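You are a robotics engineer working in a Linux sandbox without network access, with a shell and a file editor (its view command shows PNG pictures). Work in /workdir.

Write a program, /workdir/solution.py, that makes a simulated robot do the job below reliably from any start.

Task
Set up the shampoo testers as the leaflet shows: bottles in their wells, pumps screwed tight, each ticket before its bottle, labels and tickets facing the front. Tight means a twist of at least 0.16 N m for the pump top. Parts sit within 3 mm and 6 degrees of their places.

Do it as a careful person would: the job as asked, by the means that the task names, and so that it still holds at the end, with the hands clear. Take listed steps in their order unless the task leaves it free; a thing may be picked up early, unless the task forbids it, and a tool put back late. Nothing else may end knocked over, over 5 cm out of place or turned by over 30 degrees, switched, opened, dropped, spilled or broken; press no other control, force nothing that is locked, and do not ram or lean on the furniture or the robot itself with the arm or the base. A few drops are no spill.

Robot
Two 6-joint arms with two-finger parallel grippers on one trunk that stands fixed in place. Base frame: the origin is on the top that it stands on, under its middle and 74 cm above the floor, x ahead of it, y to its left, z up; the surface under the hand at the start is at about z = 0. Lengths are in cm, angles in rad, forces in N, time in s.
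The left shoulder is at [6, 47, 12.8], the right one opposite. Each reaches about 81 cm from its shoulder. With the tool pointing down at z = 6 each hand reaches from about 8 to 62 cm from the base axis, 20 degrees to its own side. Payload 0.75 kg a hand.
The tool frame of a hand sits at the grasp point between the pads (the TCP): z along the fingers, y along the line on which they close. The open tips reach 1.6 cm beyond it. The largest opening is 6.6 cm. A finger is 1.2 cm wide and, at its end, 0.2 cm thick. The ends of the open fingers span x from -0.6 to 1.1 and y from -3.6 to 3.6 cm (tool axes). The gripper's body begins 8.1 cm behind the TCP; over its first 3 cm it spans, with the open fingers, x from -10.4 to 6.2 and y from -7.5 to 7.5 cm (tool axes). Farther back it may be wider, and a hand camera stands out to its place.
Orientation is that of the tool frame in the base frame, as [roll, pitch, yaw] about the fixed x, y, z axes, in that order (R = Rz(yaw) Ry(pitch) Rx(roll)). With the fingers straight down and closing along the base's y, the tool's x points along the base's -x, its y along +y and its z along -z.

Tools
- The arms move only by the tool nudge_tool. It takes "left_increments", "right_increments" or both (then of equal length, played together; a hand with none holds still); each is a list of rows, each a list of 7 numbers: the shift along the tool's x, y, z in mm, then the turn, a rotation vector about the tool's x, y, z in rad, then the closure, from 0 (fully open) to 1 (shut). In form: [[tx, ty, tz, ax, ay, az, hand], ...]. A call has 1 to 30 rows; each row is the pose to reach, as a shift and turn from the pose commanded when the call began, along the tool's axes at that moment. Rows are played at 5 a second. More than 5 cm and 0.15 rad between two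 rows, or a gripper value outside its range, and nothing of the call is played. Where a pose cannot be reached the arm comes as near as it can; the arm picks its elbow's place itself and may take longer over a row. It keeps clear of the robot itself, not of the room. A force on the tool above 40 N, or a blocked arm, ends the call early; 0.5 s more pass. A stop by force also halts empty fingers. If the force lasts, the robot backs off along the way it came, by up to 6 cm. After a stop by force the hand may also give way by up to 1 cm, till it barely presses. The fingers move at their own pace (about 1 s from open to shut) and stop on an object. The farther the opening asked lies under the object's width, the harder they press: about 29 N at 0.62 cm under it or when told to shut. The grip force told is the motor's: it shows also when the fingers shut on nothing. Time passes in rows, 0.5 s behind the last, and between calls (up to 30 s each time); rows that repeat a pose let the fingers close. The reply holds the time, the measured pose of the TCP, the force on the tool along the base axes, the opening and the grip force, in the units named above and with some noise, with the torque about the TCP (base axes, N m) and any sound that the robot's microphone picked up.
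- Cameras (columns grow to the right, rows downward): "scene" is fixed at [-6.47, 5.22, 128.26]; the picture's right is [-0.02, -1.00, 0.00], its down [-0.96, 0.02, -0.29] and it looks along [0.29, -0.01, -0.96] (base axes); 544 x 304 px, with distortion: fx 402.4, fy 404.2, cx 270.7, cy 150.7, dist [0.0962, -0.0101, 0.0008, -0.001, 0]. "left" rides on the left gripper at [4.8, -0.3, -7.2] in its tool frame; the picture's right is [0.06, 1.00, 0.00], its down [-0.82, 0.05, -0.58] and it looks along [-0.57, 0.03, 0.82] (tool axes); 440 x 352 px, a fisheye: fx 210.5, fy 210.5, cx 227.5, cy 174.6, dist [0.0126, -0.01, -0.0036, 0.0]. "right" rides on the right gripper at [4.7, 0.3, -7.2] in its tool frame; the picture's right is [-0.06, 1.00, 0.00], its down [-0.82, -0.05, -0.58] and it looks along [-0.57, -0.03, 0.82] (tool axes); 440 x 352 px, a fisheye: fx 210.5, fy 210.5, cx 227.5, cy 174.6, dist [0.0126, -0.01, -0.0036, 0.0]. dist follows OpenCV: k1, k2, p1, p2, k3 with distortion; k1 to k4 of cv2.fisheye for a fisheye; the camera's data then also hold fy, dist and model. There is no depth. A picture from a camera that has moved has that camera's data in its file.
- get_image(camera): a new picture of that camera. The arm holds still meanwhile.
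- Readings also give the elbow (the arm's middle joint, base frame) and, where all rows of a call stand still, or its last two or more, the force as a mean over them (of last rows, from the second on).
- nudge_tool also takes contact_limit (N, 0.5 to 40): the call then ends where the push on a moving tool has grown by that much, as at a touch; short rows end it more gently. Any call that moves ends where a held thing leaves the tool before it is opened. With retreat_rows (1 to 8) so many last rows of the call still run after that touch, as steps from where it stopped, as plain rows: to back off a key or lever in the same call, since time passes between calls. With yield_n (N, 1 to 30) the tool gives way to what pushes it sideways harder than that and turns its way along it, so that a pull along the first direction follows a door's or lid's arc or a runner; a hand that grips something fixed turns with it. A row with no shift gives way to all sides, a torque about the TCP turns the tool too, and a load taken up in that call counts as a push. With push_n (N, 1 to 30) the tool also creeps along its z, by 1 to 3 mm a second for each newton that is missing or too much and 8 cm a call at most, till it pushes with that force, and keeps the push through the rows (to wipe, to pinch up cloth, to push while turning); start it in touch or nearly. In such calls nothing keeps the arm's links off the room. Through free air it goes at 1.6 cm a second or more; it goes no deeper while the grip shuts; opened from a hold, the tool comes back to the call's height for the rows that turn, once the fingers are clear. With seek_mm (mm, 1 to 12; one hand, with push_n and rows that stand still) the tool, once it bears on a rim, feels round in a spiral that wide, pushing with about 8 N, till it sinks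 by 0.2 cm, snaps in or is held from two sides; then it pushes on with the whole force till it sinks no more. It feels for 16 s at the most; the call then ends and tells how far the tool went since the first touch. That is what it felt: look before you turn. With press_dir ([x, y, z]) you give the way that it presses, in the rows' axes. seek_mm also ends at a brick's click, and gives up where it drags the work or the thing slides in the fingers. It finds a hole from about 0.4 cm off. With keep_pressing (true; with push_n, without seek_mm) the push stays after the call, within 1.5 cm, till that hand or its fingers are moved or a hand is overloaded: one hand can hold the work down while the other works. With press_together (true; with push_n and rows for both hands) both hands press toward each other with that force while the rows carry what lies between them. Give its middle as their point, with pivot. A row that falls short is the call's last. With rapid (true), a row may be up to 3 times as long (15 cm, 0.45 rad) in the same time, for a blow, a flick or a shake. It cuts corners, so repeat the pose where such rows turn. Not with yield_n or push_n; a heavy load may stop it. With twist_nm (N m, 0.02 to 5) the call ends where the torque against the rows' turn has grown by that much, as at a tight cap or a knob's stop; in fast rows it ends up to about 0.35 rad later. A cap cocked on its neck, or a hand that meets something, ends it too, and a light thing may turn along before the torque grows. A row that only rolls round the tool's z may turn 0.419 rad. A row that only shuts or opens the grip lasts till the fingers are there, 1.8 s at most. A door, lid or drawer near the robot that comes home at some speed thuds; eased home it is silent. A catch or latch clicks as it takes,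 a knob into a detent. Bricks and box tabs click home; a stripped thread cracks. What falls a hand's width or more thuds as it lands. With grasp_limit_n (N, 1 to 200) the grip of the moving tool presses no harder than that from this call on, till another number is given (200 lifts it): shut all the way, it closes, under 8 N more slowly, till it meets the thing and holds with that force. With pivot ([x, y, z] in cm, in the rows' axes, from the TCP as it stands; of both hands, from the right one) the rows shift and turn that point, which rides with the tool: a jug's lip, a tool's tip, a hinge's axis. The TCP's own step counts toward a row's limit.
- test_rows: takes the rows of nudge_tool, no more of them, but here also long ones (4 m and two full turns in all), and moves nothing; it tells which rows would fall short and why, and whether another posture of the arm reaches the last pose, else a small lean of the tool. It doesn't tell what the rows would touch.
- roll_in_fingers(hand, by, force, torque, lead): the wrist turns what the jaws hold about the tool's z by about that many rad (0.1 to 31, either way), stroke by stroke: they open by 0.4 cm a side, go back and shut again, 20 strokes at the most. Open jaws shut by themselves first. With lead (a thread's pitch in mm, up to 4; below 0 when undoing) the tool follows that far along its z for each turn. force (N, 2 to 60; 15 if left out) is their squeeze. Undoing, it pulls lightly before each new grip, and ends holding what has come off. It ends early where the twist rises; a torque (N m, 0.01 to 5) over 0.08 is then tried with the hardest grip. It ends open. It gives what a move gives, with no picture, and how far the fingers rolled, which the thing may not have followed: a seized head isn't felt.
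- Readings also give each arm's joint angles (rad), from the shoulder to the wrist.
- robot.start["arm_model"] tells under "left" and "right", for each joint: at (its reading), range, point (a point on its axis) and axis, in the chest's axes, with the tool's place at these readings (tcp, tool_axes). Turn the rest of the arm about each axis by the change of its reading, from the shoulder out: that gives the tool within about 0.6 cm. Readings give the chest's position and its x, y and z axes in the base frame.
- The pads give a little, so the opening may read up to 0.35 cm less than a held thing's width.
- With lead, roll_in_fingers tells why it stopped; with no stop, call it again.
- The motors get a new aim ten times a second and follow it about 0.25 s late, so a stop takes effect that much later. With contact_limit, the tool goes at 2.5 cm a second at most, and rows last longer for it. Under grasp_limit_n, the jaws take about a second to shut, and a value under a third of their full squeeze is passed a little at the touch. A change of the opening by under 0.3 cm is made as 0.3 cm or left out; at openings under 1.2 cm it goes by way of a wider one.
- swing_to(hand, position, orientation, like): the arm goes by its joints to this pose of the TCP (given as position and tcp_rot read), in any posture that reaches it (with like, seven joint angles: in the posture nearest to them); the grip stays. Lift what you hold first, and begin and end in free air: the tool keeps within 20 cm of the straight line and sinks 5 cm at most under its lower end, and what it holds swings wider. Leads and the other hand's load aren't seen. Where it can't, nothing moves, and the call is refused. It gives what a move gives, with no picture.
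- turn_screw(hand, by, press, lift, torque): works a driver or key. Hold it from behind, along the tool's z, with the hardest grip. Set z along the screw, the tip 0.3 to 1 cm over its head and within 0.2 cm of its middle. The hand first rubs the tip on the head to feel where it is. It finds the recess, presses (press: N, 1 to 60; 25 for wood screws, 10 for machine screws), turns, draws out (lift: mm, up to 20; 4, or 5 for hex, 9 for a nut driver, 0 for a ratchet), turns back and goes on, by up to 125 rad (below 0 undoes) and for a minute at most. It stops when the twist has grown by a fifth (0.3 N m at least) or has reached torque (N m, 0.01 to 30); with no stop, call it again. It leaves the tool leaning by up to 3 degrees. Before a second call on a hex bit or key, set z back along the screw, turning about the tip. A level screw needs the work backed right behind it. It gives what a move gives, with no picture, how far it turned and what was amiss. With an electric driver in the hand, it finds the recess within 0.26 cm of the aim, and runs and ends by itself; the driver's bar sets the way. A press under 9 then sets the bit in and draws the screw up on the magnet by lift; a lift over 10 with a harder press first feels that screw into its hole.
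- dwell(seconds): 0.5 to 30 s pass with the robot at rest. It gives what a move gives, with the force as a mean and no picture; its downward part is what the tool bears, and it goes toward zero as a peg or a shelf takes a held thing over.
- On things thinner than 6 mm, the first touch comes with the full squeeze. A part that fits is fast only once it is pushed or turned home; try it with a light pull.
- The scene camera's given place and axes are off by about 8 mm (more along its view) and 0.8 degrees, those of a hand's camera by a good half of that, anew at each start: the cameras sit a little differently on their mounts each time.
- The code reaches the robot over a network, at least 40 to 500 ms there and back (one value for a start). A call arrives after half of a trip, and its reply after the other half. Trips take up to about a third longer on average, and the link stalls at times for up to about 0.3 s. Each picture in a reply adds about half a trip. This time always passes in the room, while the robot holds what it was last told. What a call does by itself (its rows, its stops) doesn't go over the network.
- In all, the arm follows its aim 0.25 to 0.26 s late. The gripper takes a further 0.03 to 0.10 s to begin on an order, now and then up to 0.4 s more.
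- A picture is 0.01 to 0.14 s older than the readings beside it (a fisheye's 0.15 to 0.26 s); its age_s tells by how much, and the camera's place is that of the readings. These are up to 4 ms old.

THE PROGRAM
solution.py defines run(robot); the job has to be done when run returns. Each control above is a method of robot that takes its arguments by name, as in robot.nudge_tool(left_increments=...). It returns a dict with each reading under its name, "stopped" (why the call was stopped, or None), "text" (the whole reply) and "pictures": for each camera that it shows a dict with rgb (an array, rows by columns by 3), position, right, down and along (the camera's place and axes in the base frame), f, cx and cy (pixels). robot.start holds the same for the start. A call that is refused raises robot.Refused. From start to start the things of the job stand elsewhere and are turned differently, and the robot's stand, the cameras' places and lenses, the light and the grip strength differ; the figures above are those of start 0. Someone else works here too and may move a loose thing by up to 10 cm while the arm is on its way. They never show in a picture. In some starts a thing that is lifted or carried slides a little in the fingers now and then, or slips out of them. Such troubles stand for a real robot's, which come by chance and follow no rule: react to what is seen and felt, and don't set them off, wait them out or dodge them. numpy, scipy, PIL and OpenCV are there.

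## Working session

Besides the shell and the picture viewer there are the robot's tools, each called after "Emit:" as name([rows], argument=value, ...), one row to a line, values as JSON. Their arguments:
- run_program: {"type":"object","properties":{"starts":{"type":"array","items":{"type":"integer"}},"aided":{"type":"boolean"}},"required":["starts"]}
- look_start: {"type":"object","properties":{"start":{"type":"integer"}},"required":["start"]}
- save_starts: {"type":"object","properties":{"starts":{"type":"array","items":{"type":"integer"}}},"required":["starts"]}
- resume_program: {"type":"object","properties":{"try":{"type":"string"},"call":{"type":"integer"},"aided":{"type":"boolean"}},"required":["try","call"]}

Start 0 reads:
clock: 0.0
left_position: [33.91, 9.54, 21.83]
left_tcp_rot: [3.122, -0.016, 3.138]
left_force: [0.1, 0.1, 1.4]
left_wrist_torque: [0.01, 0.01, -0.06]
left_opening: 6.61
left_gripper_force: 0.1
left_joint angles: [0.93, 0.412, 0.0, 1.03, 0.002, 1.726, 0.925]
left_elbow: [16.42, 32.98, 37.91]
right_position: [31.49, -15.96, 25.4]
right_tcp_rot: [-3.126, -0.014, -3.134]
right_force: [0.2, -0.2, 0.6]
right_wrist_torque: [0.03, 0.0, -0.01]
right_opening: 6.61
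right_gripper_force: 0.1
right_joint angles: [0.883, 0.166, 0.0, 1.272, 0.002, 1.724, 0.876]
right_elbow: [12.91, -38.61, 41.39]
chest position: [-0.01, -0.0, 12.8]
chest axes: [[1.0, 0.0004, 0.0], [-0.0004, 1.0, 0.0], [0.0, 0.0, 1.0]]
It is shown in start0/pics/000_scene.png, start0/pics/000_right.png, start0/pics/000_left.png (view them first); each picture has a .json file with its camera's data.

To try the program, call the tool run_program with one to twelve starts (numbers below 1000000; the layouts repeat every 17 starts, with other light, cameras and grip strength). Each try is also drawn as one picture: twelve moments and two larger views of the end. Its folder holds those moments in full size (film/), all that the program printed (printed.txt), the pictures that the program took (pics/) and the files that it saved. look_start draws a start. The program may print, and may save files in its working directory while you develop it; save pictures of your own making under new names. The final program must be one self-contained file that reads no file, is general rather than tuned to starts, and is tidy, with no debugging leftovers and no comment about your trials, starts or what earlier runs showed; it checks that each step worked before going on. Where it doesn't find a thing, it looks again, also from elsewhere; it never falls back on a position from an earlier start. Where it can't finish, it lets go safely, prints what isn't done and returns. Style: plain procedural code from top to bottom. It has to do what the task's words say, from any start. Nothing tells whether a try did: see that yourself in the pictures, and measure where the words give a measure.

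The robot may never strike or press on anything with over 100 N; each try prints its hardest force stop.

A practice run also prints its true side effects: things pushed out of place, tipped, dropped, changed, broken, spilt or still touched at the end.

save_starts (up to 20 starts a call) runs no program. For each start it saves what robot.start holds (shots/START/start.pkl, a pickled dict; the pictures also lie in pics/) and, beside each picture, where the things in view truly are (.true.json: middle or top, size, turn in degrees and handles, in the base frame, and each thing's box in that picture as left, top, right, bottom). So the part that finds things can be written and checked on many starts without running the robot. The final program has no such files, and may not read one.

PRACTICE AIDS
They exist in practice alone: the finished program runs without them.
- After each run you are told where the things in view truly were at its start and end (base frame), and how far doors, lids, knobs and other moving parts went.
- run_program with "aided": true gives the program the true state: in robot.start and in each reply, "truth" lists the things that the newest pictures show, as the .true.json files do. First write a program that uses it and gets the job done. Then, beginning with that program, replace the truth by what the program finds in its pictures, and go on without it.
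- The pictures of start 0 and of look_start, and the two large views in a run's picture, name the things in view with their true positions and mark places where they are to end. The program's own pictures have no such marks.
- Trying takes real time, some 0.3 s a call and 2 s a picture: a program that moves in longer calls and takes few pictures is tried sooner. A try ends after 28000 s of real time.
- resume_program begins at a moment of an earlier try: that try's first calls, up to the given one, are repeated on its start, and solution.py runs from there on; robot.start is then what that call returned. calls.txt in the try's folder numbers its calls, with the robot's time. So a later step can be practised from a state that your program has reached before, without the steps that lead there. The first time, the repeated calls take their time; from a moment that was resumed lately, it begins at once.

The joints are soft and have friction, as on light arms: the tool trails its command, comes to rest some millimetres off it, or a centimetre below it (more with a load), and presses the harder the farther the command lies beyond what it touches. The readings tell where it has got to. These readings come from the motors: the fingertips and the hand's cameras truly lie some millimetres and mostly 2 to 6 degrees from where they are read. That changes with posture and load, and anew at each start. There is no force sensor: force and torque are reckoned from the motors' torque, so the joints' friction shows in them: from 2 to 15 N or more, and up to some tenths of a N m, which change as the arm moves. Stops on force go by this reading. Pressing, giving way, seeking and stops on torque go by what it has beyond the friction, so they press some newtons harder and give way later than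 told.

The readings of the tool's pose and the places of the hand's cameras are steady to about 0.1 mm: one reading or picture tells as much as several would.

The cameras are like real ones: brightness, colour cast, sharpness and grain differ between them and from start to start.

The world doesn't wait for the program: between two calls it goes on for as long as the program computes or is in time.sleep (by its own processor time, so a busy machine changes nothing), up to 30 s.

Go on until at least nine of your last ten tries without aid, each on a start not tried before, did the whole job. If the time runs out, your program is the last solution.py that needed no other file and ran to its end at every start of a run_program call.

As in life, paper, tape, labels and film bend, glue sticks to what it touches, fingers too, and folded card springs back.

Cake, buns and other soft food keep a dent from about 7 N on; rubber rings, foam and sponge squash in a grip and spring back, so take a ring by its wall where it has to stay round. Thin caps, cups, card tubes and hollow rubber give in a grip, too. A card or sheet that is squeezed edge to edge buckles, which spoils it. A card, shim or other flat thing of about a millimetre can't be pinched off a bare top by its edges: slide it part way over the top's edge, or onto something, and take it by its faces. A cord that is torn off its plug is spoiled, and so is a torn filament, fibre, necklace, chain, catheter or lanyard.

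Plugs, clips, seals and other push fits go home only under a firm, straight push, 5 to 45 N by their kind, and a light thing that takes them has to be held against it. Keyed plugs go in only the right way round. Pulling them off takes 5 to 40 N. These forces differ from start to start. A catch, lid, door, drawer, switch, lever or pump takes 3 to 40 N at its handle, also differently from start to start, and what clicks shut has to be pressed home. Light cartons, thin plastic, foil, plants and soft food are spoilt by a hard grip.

```bash
cd /workdir && ls -laR . | head -50 && for f in start0/pics/*.json; do echo $f; cat $f; echo; done; nproc; free -g; python3 -c "import cv2, scipy, numpy; print(cv2.__version__, scipy.__version__, numpy.__version__)"
```

```text
.:
total 16
drwxr-xr-x  4 agent agent 4096 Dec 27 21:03 .
drwxr-xr-x 22 root  root  4096 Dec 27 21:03 ..
drwxr-xr-x  2 agent agent 4096 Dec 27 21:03 pics
drwxr-xr-x  3 agent agent 4096 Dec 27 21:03 start0

./pics:
total 8
drwxr-xr-x 2 agent agent 4096 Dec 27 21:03 .
drwxr-xr-x 4 agent agent 4096 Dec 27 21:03 ..

./start0:
total 12
drwxr-xr-x 3 agent agent 4096 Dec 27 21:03 .
drwxr-xr-x 4 agent agent 4096 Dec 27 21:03 ..
drwxr-xr-x 2 agent agent 4096 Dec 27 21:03 pics

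./start0/pics:
total 752
drwxr-xr-x 2 agent agent   4096 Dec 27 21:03 .
drwxr-xr-x 3 agent agent   4096 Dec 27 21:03 ..
-rw-r--r-- 1 agent agent    262 Jan  1  1970 000_left.json
-rw-r--r-- 1 agent agent 231403 Jan  1  1970 000_left.png
-rw-r--r-- 1 agent agent    270 Jan  1  1970 000_right.json
-rw-r--r-- 1 agent agent 233874 Jan  1  1970 000_right.png
-rw-r--r-- 1 agent agent    274 Jan  1  1970 000_scene.json
-rw-r--r-- 1 agent agent 277960 Jan  1  1970 000_scene.png
start0/pics/000_left.json
{"position": [29.16, 9.23, 29.04], "right": [-0.0547, 0.9983, 0.0197], "down": [0.8257, 0.0342, 0.563], "along": [0.5613, 0.047, -0.8262], "f": 210.5, "cx": 227.5, "cy": 174.6, "fy": 210.5, "dist": [0.0126, -0.01, -0.0036, 0.0], "model": "fisheye", "age_s": 0.2}
start0/pics/000_right.json
{"position": [26.85, -15.59, 32.56], "right": [0.0529, 0.9985, -0.0165], "down": [0.8248, -0.0344, 0.5643], "along": [0.5628, -0.0435, -0.8254], "f": 210.5, "cx": 227.5, "cy": 174.6, "fy": 210.5, "dist": [0.0126, -0.01, -0.0036, 0.0], "model": "fisheye", "age_s": 0.199}
start0/pics/000_scene.json
{"position": [-6.47, 5.22, 128.26], "right": [-0.0236, -0.9997, 0.0], "down": [-0.9556, 0.0226, -0.2939], "along": [0.2938, -0.0069, -0.9558], "f": 402.4, "cx": 270.7, "cy": 150.7, "fy": 404.2, "dist": [0.0962, -0.0101, 0.0008, -0.001, 0], "model": "radial", "age_s": 0.024}
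2
               total        used        free      shared  buff/cache   available
Mem:               3           0           3           0           0           3
Swap:              0           0           0
4.12.0 1.16.1 2.3.5
```

View /workdir/start0/pics/000_scene.png

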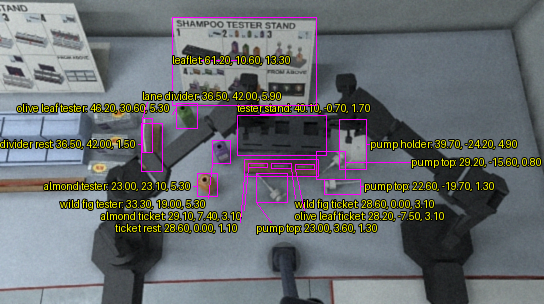

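View /workdir/start0/pics/000_right.png

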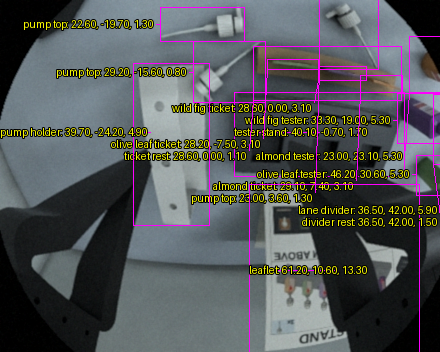

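View /workdir/start0/pics/000_left.png

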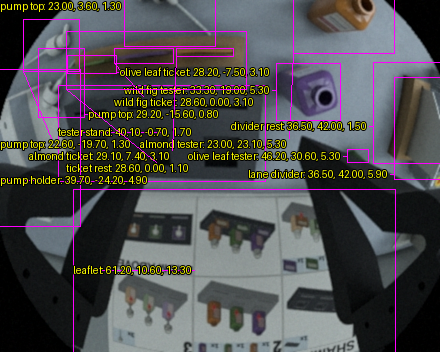

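Emit:
save_starts(starts=[0,1,2,3,4,5,6,7,8,9,10,11,12,13,14,15,16])

```text
shots/0: start.pkl, pics/000_scene.true.json, pics/000_right.true.json, pics/000_left.true.json
shots/1: start.pkl, pics/000_scene.true.json, pics/000_right.true.json, pics/000_left.true.json
shots/2: start.pkl, pics/000_scene.true.json, pics/000_right.true.json, pics/000_left.true.json
shots/3: start.pkl, pics/000_scene.true.json, pics/000_right.true.json, pics/000_left.true.json
shots/4: start.pkl, pics/000_scene.true.json, pics/000_right.true.json, pics/000_left.true.json
shots/5: start.pkl, pics/000_scene.true.json, pics/000_right.true.json, pics/000_left.true.json
shots/6: start.pkl, pics/000_scene.true.json, pics/000_right.true.json, pics/000_left.true.json
shots/7: start.pkl, pics/000_scene.true.json, pics/000_right.true.json, pics/000_left.true.json
shots/8: start.pkl, pics/000_scene.true.json, pics/000_right.true.json, pics/000_left.true.json
shots/9: start.pkl, pics/000_scene.true.json, pics/000_right.true.json, pics/000_left.true.json
shots/10: start.pkl, pics/000_scene.true.json, pics/000_right.true.json, pics/000_left.true.json
shots/11: start.pkl, pics/000_scene.true.json, pics/000_right.true.json, pics/000_left.true.json
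shots/12: start.pkl, pics/000_scene.true.json, pics/000_right.true.json, pics/000_left.true.json
shots/13: start.pkl, pics/000_scene.true.json, pics/000_right.true.json, pics/000_left.true.json
shots/14: start.pkl, pics/000_scene.true.json, pics/000_right.true.json, pics/000_left.true.json
shots/15: start.pkl, pics/000_scene.true.json, pics/000_right.true.json, pics/000_left.true.json
shots/16: start.pkl, pics/000_scene.true.json, pics/000_right.true.json, pics/000_left.true.json
```

Emit:
look_start(start=1)

```text
clock: 0.0
left_position: [27.75, 22.06, 31.44]
left_tcp_rot: [3.128, -0.012, 3.14]
left_force: [-0.4, -0.6, -0.2]
left_wrist_torque: [-0.01, 0.03, 0.0]
left_opening: 6.6
left_gripper_force: 0.2
left_joint angles: [0.853, -0.042, 0.0, 1.33, 0.0, 1.873, 0.852]
left_elbow: [9.1, 43.5, 43.0]
right_position: [33.79, -9.58, 22.02]
right_tcp_rot: [-3.126, -0.011, -3.131]
right_force: [0.2, -0.6, 0.3]
right_wrist_torque: [-0.05, 0.02, 0.01]
right_opening: 6.6
right_gripper_force: 0.0
right_joint angles: [0.932, 0.403, 0.0, 1.035, 0.0, 1.723, 0.922]
right_elbow: [16.29, -33.12, 38.12]
chest position: [-0.02, 0.01, 12.82]
chest axes: [[1.0, 0.0004, 0.0], [-0.0004, 1.0, 0.0], [0.0, 0.0, 1.0]]
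pictures: runs/002_start1/pics/000_scene.png, runs/002_start1/pics/000_right.png, runs/002_start1/pics/000_left.png
```

```bash
cd /workdir && ls -R shots/0 runs; cat shots/0/pics/000_scene.true.json; python3 -c "
import pickle
s=pickle.load(open('shots/0/start.pkl','rb'))
for k,v in s.items():
    if k=='pictures':
        for c,p in v.items():
            print(c,{a:(b if a!='rgb' else b.shape) for a,b in p.items()})
    else: print(k,':',v)
"
```

```text
runs:
002_start1

runs/002_start1:
pics

runs/002_start1/pics:
000_left.json
000_left.png
000_right.json
000_right.png
000_scene.json
000_scene.png

shots/0:
pics
start.pkl

shots/0/pics:
000_left.json
000_left.png
000_left.true.json
000_right.json
000_right.png
000_right.true.json
000_scene.json
000_scene.png
000_scene.true.json
{"time_s": 0.0, "things": [{"name": "tester stand", "centre": [40.1, -0.7, 1.7], "size": [29.0, 12.4, 3.4], "yaw": -93.0, "tilt": 0, "foot_top_z": [0.0, 3.4], "box": [237, 115, 326, 155]}, {"name": "wild fig tester", "centre": [33.3, 19.0, 5.3], "size": [4.4, 4.4, 10.5], "yaw": -68.0, "tilt": 0, "foot_top_z": [0.0, 10.5], "box": [212, 140, 230, 163]}, {"name": "wild fig ticket", "centre": [28.6, 0.0, 3.1], "size": [6.0, 0.3, 5.2], "yaw": -93.0, "tilt": 0, "foot_top_z": [0.5, 5.7], "box": [271, 163, 291, 168]}, {"name": "olive leaf tester", "centre": [46.2, 30.6, 5.3], "size": [4.4, 4.4, 10.5], "yaw": -146.0, "tilt": 0, "foot_top_z": [0.0, 10.5], "box": [176, 103, 197, 128]}, {"name": "olive leaf ticket", "centre": [28.2, -7.5, 3.1], "size": [6.0, 0.3, 5.2], "yaw": -93.0, "tilt": 0, "foot_top_z": [0.5, 5.7], "box": [295, 164, 314, 169]}, {"name": "almond tester", "centre": [23.0, 23.1, 5.3], "size": [4.4, 4.4, 10.5], "yaw": 61.0, "tilt": 0, "foot_top_z": [0.0, 10.5], "box": [197, 173, 217, 196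]}, {"name": "almond ticket", "centre": [29.1, 7.4, 3.1], "size": [6.0, 0.3, 5.2], "yaw": -93.0, "tilt": 0, "foot_top_z": [0.5, 5.7], "box": [248, 163, 267, 167]}, {"name": "pump top", "centre": [23.0, 3.6, 1.3], "size": [3.1, 4.6, 11.5], "yaw": -50.0, "tilt": 90, "foot_top_z": [-1.1, 3.6], "box": [256, 173, 287, 202]}, {"name": "pump top", "centre": [22.6, -19.7, 1.3], "size": [3.1, 4.6, 11.5], "yaw": -175.0, "tilt": 90, "foot_top_z": [-1.1, 3.6], "box": [324, 179, 360, 194]}, {"name": "pump top", "centre": [29.2, -15.6, 0.8], "size": [3.1, 4.6, 11.5], "yaw": 51.0, "tilt": 80, "foot_top_z": [-2.8, 4.4], "box": [316, 151, 345, 179]}, {"name": "ticket rest", "centre": [28.6, 0.0, 1.1], "size": [24.0, 4.0, 2.2], "yaw": -93.0, "tilt": 0, "foot_top_z": [0.0, 2.2], "box": [244, 159, 318, 176]}, {"name": "pump holder", "centre": [39.7, -24.2, 4.9], "size": [8.0, 22.8, 9.8], "yaw": -93.0, "tilt": 0, "foot_top_z": [0.0, 9.8], "box": [339, 119, 366, 169]}, {"name": "leaflet", "centre": [61.2, 10.6, 13.3], "size": [42.0, 19.3, 26.5], "yaw": -92.0, "tilt": 0, "foot_top_z": [0.0, 26.5], "box": [172, 17, 316, 105]}, {"name": "lane divider", "centre": [36.5, 42.0, 5.9], "size": [12.7, 0.4, 10.5], "yaw": 0.0, "tilt": 0, "foot_top_z": [0.6, 11.1], "box": [142, 118, 152, 152]}, {"name": "divider rest", "centre": [36.5, 42.0, 1.5], "size": [15.0, 5.0, 3.0], "yaw": 0.0, "tilt": 0, "foot_top_z": [0.0, 3.0], "box": [141, 123, 162, 171]}]}stopped : None
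text : clock: 0.0
left_position: [33.91, 9.54, 21.83]
left_tcp_rot: [3.122, -0.016, 3.138]
left_force: [0.1, 0.1, 1.4]
left_wrist_torque: [0.01, 0.01, -0.06]
left_opening: 6.61
left_gripper_force: 0.1
left_joint angles: [0.93, 0.412, 0.0, 1.03, 0.002, 1.726, 0.925]
left_elbow: [16.42, 32.98, 37.91]
right_position: [31.49, -15.96, 25.4]
right_tcp_rot: [-3.126, -0.014, -3.134]
right_force: [0.2, -0.2, 0.6]
right_wrist_torque: [0.03, 0.0, -0.01]
right_opening: 6.61
right_gripper_force: 0.1
right_joint angles: [0.883, 0.166, 0.0, 1.272, 0.002, 1.724, 0.876]
right_elbow: [12.91, -38.61, 41.39]
chest position: [-0.01, -0.0, 12.8]
chest axes: [[1.0, 0.0004, 0.0], [-0.0004, 1.0, 0.0], [0.0, 0.0, 1.0]]
clock : 0.0
left_position : [33.91, 9.54, 21.83]
left_tcp_rot : [3.122, -0.016, 3.138]
left_force : [0.1, 0.1, 1.4]
left_wrist_torque : [0.01, 0.01, -0.06]
left_opening : 6.61
left_gripper_force : 0.1
left_joint angles : [0.93, 0.412, 0.0, 1.03, 0.002, 1.726, 0.925]
left_elbow : [16.42, 32.98, 37.91]
right_position : [31.49, -15.96, 25.4]
right_tcp_rot : [-3.126, -0.014, -3.134]
right_force : [0.2, -0.2, 0.6]
right_wrist_torque : [0.03, 0.0, -0.01]
right_opening : 6.61
right_gripper_force : 0.1
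right_joint angles : [0.883, 0.166, 0.0, 1.272, 0.002, 1.724, 0.876]
right_elbow : [12.91, -38.61, 41.39]
chest position : [-0.01, -0.0, 12.8]
chest axes : [[1.0, 0.0004, 0.0], [-0.0004, 1.0, 0.0], [0.0, 0.0, 1.0]]
scene {'position': array([ -6.47,   5.22, 128.26]), 'right': array([-0.0236, -0.9997,  0.    ]), 'down': array([-0.9556,  0.0226, -0.2939]), 'along': array([ 0.2938, -0.0069, -0.9558]), 'f': 402.4, 'cx': 270.7, 'cy': 150.7, 'fy': 404.2, 'dist': array([ 0.0962, -0.0101,  0.0008, -0.001 ,  0.    ]), 'model': 'radial', 'age_s': 0.024, 'rgb': (304, 544, 3)}
right {'position': array([ 26.85, -15.59,  32.56]), 'right': array([ 0.0529,  0.9985, -0.0165]), 'down': array([ 0.8248, -0.0344,  0.5643]), 'along': array([ 0.5628, -0.0435, -0.8254]), 'f': 210.5, 'cx': 227.5, 'cy': 174.6, 'fy': 210.5, 'dist': array([ 0.0126, -0.01  , -0.0036,  0.    ]), 'model': 'fisheye', 'age_s': 0.199, 'rgb': (352, 440, 3)}
left {'position': array([29.16,  9.23, 29.04]), 'right': array([-0.0547,  0.9983,  0.0197]), 'down': array([0.8257, 0.0342, 0.563 ]), 'along': array([ 0.5613,  0.047 , -0.8262]), 'f': 210.5, 'cx': 227.5, 'cy': 174.6, 'fy': 210.5, 'dist': array([ 0.0126, -0.01  , -0.0036,  0.    ]), 'model': 'fisheye', 'age_s': 0.2, 'rgb': (352, 440, 3)}
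arm_model : {'left': {'at': [0.93026, 0.41172, 0.0, 1.02905, 0.00122, 1.72543, 0.92485], 'range': [[-3.05433, 3.05433], [-1.81514, 1.22173], [0.0, 0.0], [0.03491, 3.10669], [-3.05433, 3.05433], [-1.8326, 2.19911], [-3.05433, 3.05433]], 'point': [[6.0, 47.0, -4.8], [6.0, 47.0, 0.0], [6.0, 47.0, 0.0], [16.44, 33.0, 25.11], [28.29, 17.1, 27.71], [34.21, 9.15, 29.0], [34.05, 9.35, 18.53]], 'axis': [[0.0, 0.0, -1.0], [0.8018, 0.5976, 0.0], [0.0, 0.0, 0.0], [0.8018, 0.5976, 0.0], [-0.5925, 0.795, -0.1297], [0.8019, 0.5975, -0.0013], [0.0157, -0.019, 0.9997]], 'slides': [False, False, False, False, False, False, False], 'tcp': [33.91, 9.53, 9.03], 'tool_axes': [[-0.9999, 0.0047, 0.015], [0.005, 0.9998, 0.0189], [-0.0149, 0.019, -0.9997]]}, 'right': {'at': [0.88296, 0.16581, 0.0, 1.27217, 0.00087, 1.72456, 0.87581], 'range': [[-3.05433, 3.05433], [-1.81514, 1.22173], [0.0, 0.0], [0.03491, 3.10669], [-3.05433, 3.05433], [-1.8326, 2.19911], [-3.05433, 3.05433]], 'point': [[6.0, -47.0, -4.8], [6.0, -47.0, 0.0], [6.0, -47.0, 0.0], [12.87, -38.64, 28.61], [25.46, -23.32, 31.26], [31.75, -15.66, 32.58], [31.6, -15.83, 22.11]], 'axis': [[0.0, 0.0, 1.0], [-0.7726, 0.6349, 0.0], [0.0, 0.0, 0.0], [-0.7726, 0.6349, 0.0], [0.6293, 0.7658, 0.1325], [-0.7727, 0.6348, 0.0009], [-0.014, -0.0157, -0.9998]], 'slides': [False, False, False, False, False, False, False], 'tcp': [31.48, -15.98, 12.61], 'tool_axes': [[-0.9999, -0.0064, 0.0133], [-0.0066, 0.9999, -0.0156], [-0.0132, -0.0156, -0.9998]]}}
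```

View /workdir/runs/002_start1/pics/000_scene.png

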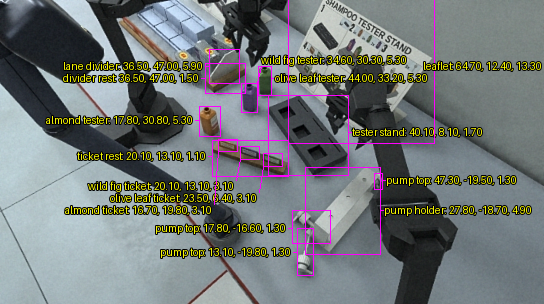

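```bash
cd /workdir && mkdir -p tmp && cat > montage.py <<'EOF'
import pickle, numpy as np, cv2, sys
def load(i): return pickle.load(open(f'shots/{i}/start.pkl','rb'))
ims=[]
for i in range(17):
    s=load(i); p=s['pictures']['scene']
    print(i,p['rgb'].shape,p['position'],p['along'],p['f'],p['model'],p['dist'], {c:(s['pictures'][c]['rgb'].shape,s['pictures'][c]['f'],s['pictures'][c]['model']) for c in ('left','right')})
    im=p['rgb'][:,:,::-1].copy()
    cv2.putText(im,str(i),(5,20),0,0.7,(0,255,255),2)
    ims.append(im)
ims.append(np.zeros_like(ims[0]))
for k in range(3):
    sub=ims[k*6:k*6+6]
    m=np.vstack([np.hstack(sub[j*2:j*2+2]) for j in range(3)])
    cv2.imwrite(f'tmp/m{k}.png',cv2.resize(m,None,fx=1.5,fy=1.5,interpolation=cv2.INTER_CUBIC))
EOF
python3 montage.py
```

```text
0 (304, 544, 3) [ -6.47   5.22 128.26] [ 0.2938 -0.0069 -0.9558] 402.4 radial [ 0.0962 -0.0101  0.0008 -0.001   0.    ] {'left': ((352, 440, 3), 210.5, 'fisheye'), 'right': ((352, 440, 3), 210.5, 'fisheye')}
1 (304, 544, 3) [-14.72 -34.57  86.7 ] [ 0.3927  0.4365 -0.8095] 330.4 radial [ 0.0962 -0.0101  0.0008 -0.001   0.    ] {'left': ((352, 440, 3), 210.5, 'fisheye'), 'right': ((352, 440, 3), 210.5, 'fisheye')}
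2 (304, 544, 3) [-4.77 15.23 97.47] [ 0.2838 -0.0293 -0.9584] 302.2 radial [ 0.0962 -0.0101  0.0008 -0.001   0.    ] {'left': ((352, 440, 3), 210.5, 'fisheye'), 'right': ((352, 440, 3), 210.5, 'fisheye')}
3 (304, 544, 3) [-4.35 11.58 95.68] [ 0.2819 -0.0965 -0.9546] 317.4 radial [ 0.0962 -0.0101  0.0008 -0.001   0.    ] {'left': ((352, 440, 3), 210.5, 'fisheye'), 'right': ((352, 440, 3), 210.5, 'fisheye')}
4 (304, 544, 3) [-6.86 22.13 97.3 ] [ 0.2778 -0.184  -0.9428] 389.6 radial [ 0.0962 -0.0101  0.0008 -0.001   0.    ] {'left': ((352, 440, 3), 210.5, 'fisheye'), 'right': ((352, 440, 3), 210.5, 'fisheye')}
5 (304, 544, 3) [ 1.99 20.89 99.77] [ 0.2292 -0.1548 -0.961 ] 368.5 radial [ 0.0962 -0.0101  0.0008 -0.001   0.    ] {'left': ((352, 440, 3), 210.5, 'fisheye'), 'right': ((352, 440, 3), 210.5, 'fisheye')}
6 (304, 544, 3) [ 10.93 -10.62 109.49] [ 0.1987  0.1017 -0.9748] 335.2 radial [ 0.0962 -0.0101  0.0008 -0.001   0.    ] {'left': ((352, 440, 3), 210.5, 'fisheye'), 'right': ((352, 440, 3), 210.5, 'fisheye')}
7 (304, 544, 3) [ 2.1   1.2  99.75] [ 0.2567  0.1799 -0.9496] 331.3 radial [ 0.0962 -0.0101  0.0008 -0.001   0.    ] {'left': ((352, 440, 3), 210.5, 'fisheye'), 'right': ((352, 440, 3), 210.5, 'fisheye')}
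8 (304, 544, 3) [-12.98  30.63 130.55] [ 0.3441 -0.1774 -0.922 ] 402.4 radial [ 0.0962 -0.0101  0.0008 -0.001   0.    ] {'left': ((352, 440, 3), 210.5, 'fisheye'), 'right': ((352, 440, 3), 210.5, 'fisheye')}
9 (304, 544, 3) [-19.63  -2.6  109.  ] [ 0.3762 -0.0023 -0.9265] 344.4 radial [ 0.0962 -0.0101  0.0008 -0.001   0.    ] {'left': ((352, 440, 3), 210.5, 'fisheye'), 'right': ((352, 440, 3), 210.5, 'fisheye')}
10 (304, 544, 3) [  6.58 -14.55  96.97] [ 0.1979  0.3607 -0.9115] 402.4 radial [ 0.0962 -0.0101  0.0008 -0.001   0.    ] {'left': ((352, 440, 3), 210.5, 'fisheye'), 'right': ((352, 440, 3), 210.5, 'fisheye')}
11 (304, 544, 3) [ -6.31 -26.37 135.72] [ 0.2885  0.2582 -0.922 ] 402.4 radial [ 0.0962 -0.0101  0.0008 -0.001   0.    ] {'left': ((352, 440, 3), 210.5, 'fisheye'), 'right': ((352, 440, 3), 210.5, 'fisheye')}
12 (304, 544, 3) [ -5.73 -14.06 129.7 ] [ 0.2827  0.075  -0.9563] 402.4 radial [ 0.0962 -0.0101  0.0008 -0.001   0.    ] {'left': ((352, 440, 3), 210.5, 'fisheye'), 'right': ((352, 440, 3), 210.5, 'fisheye')}
13 (304, 544, 3) [ 15.38   4.74 101.36] [ 0.1041  0.0481 -0.9934] 288.5 radial [ 0.0962 -0.0101  0.0008 -0.001   0.    ] {'left': ((352, 440, 3), 210.5, 'fisheye'), 'right': ((352, 440, 3), 210.5, 'fisheye')}
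14 (304, 544, 3) [ 10.96 -28.37 105.5 ] [ 0.2044  0.2308 -0.9513] 402.4 radial [ 0.0962 -0.0101  0.0008 -0.001   0.    ] {'left': ((352, 440, 3), 210.5, 'fisheye'), 'right': ((352, 440, 3), 210.5, 'fisheye')}
15 (304, 544, 3) [ 6.14  8.66 99.61] [ 0.1703 -0.1065 -0.9796] 306.4 radial [ 0.0962 -0.0101  0.0008 -0.001   0.    ] {'left': ((352, 440, 3), 210.5, 'fisheye'), 'right': ((352, 440, 3), 210.5, 'fisheye')}
16 (304, 544, 3) [  7.1   -3.98 109.33] [ 0.2062  0.0038 -0.9785] 316.5 radial [ 0.0962 -0.0101  0.0008 -0.001   0.    ] {'left': ((352, 440, 3), 210.5, 'fisheye'), 'right': ((352, 440, 3), 210.5, 'fisheye')}
```

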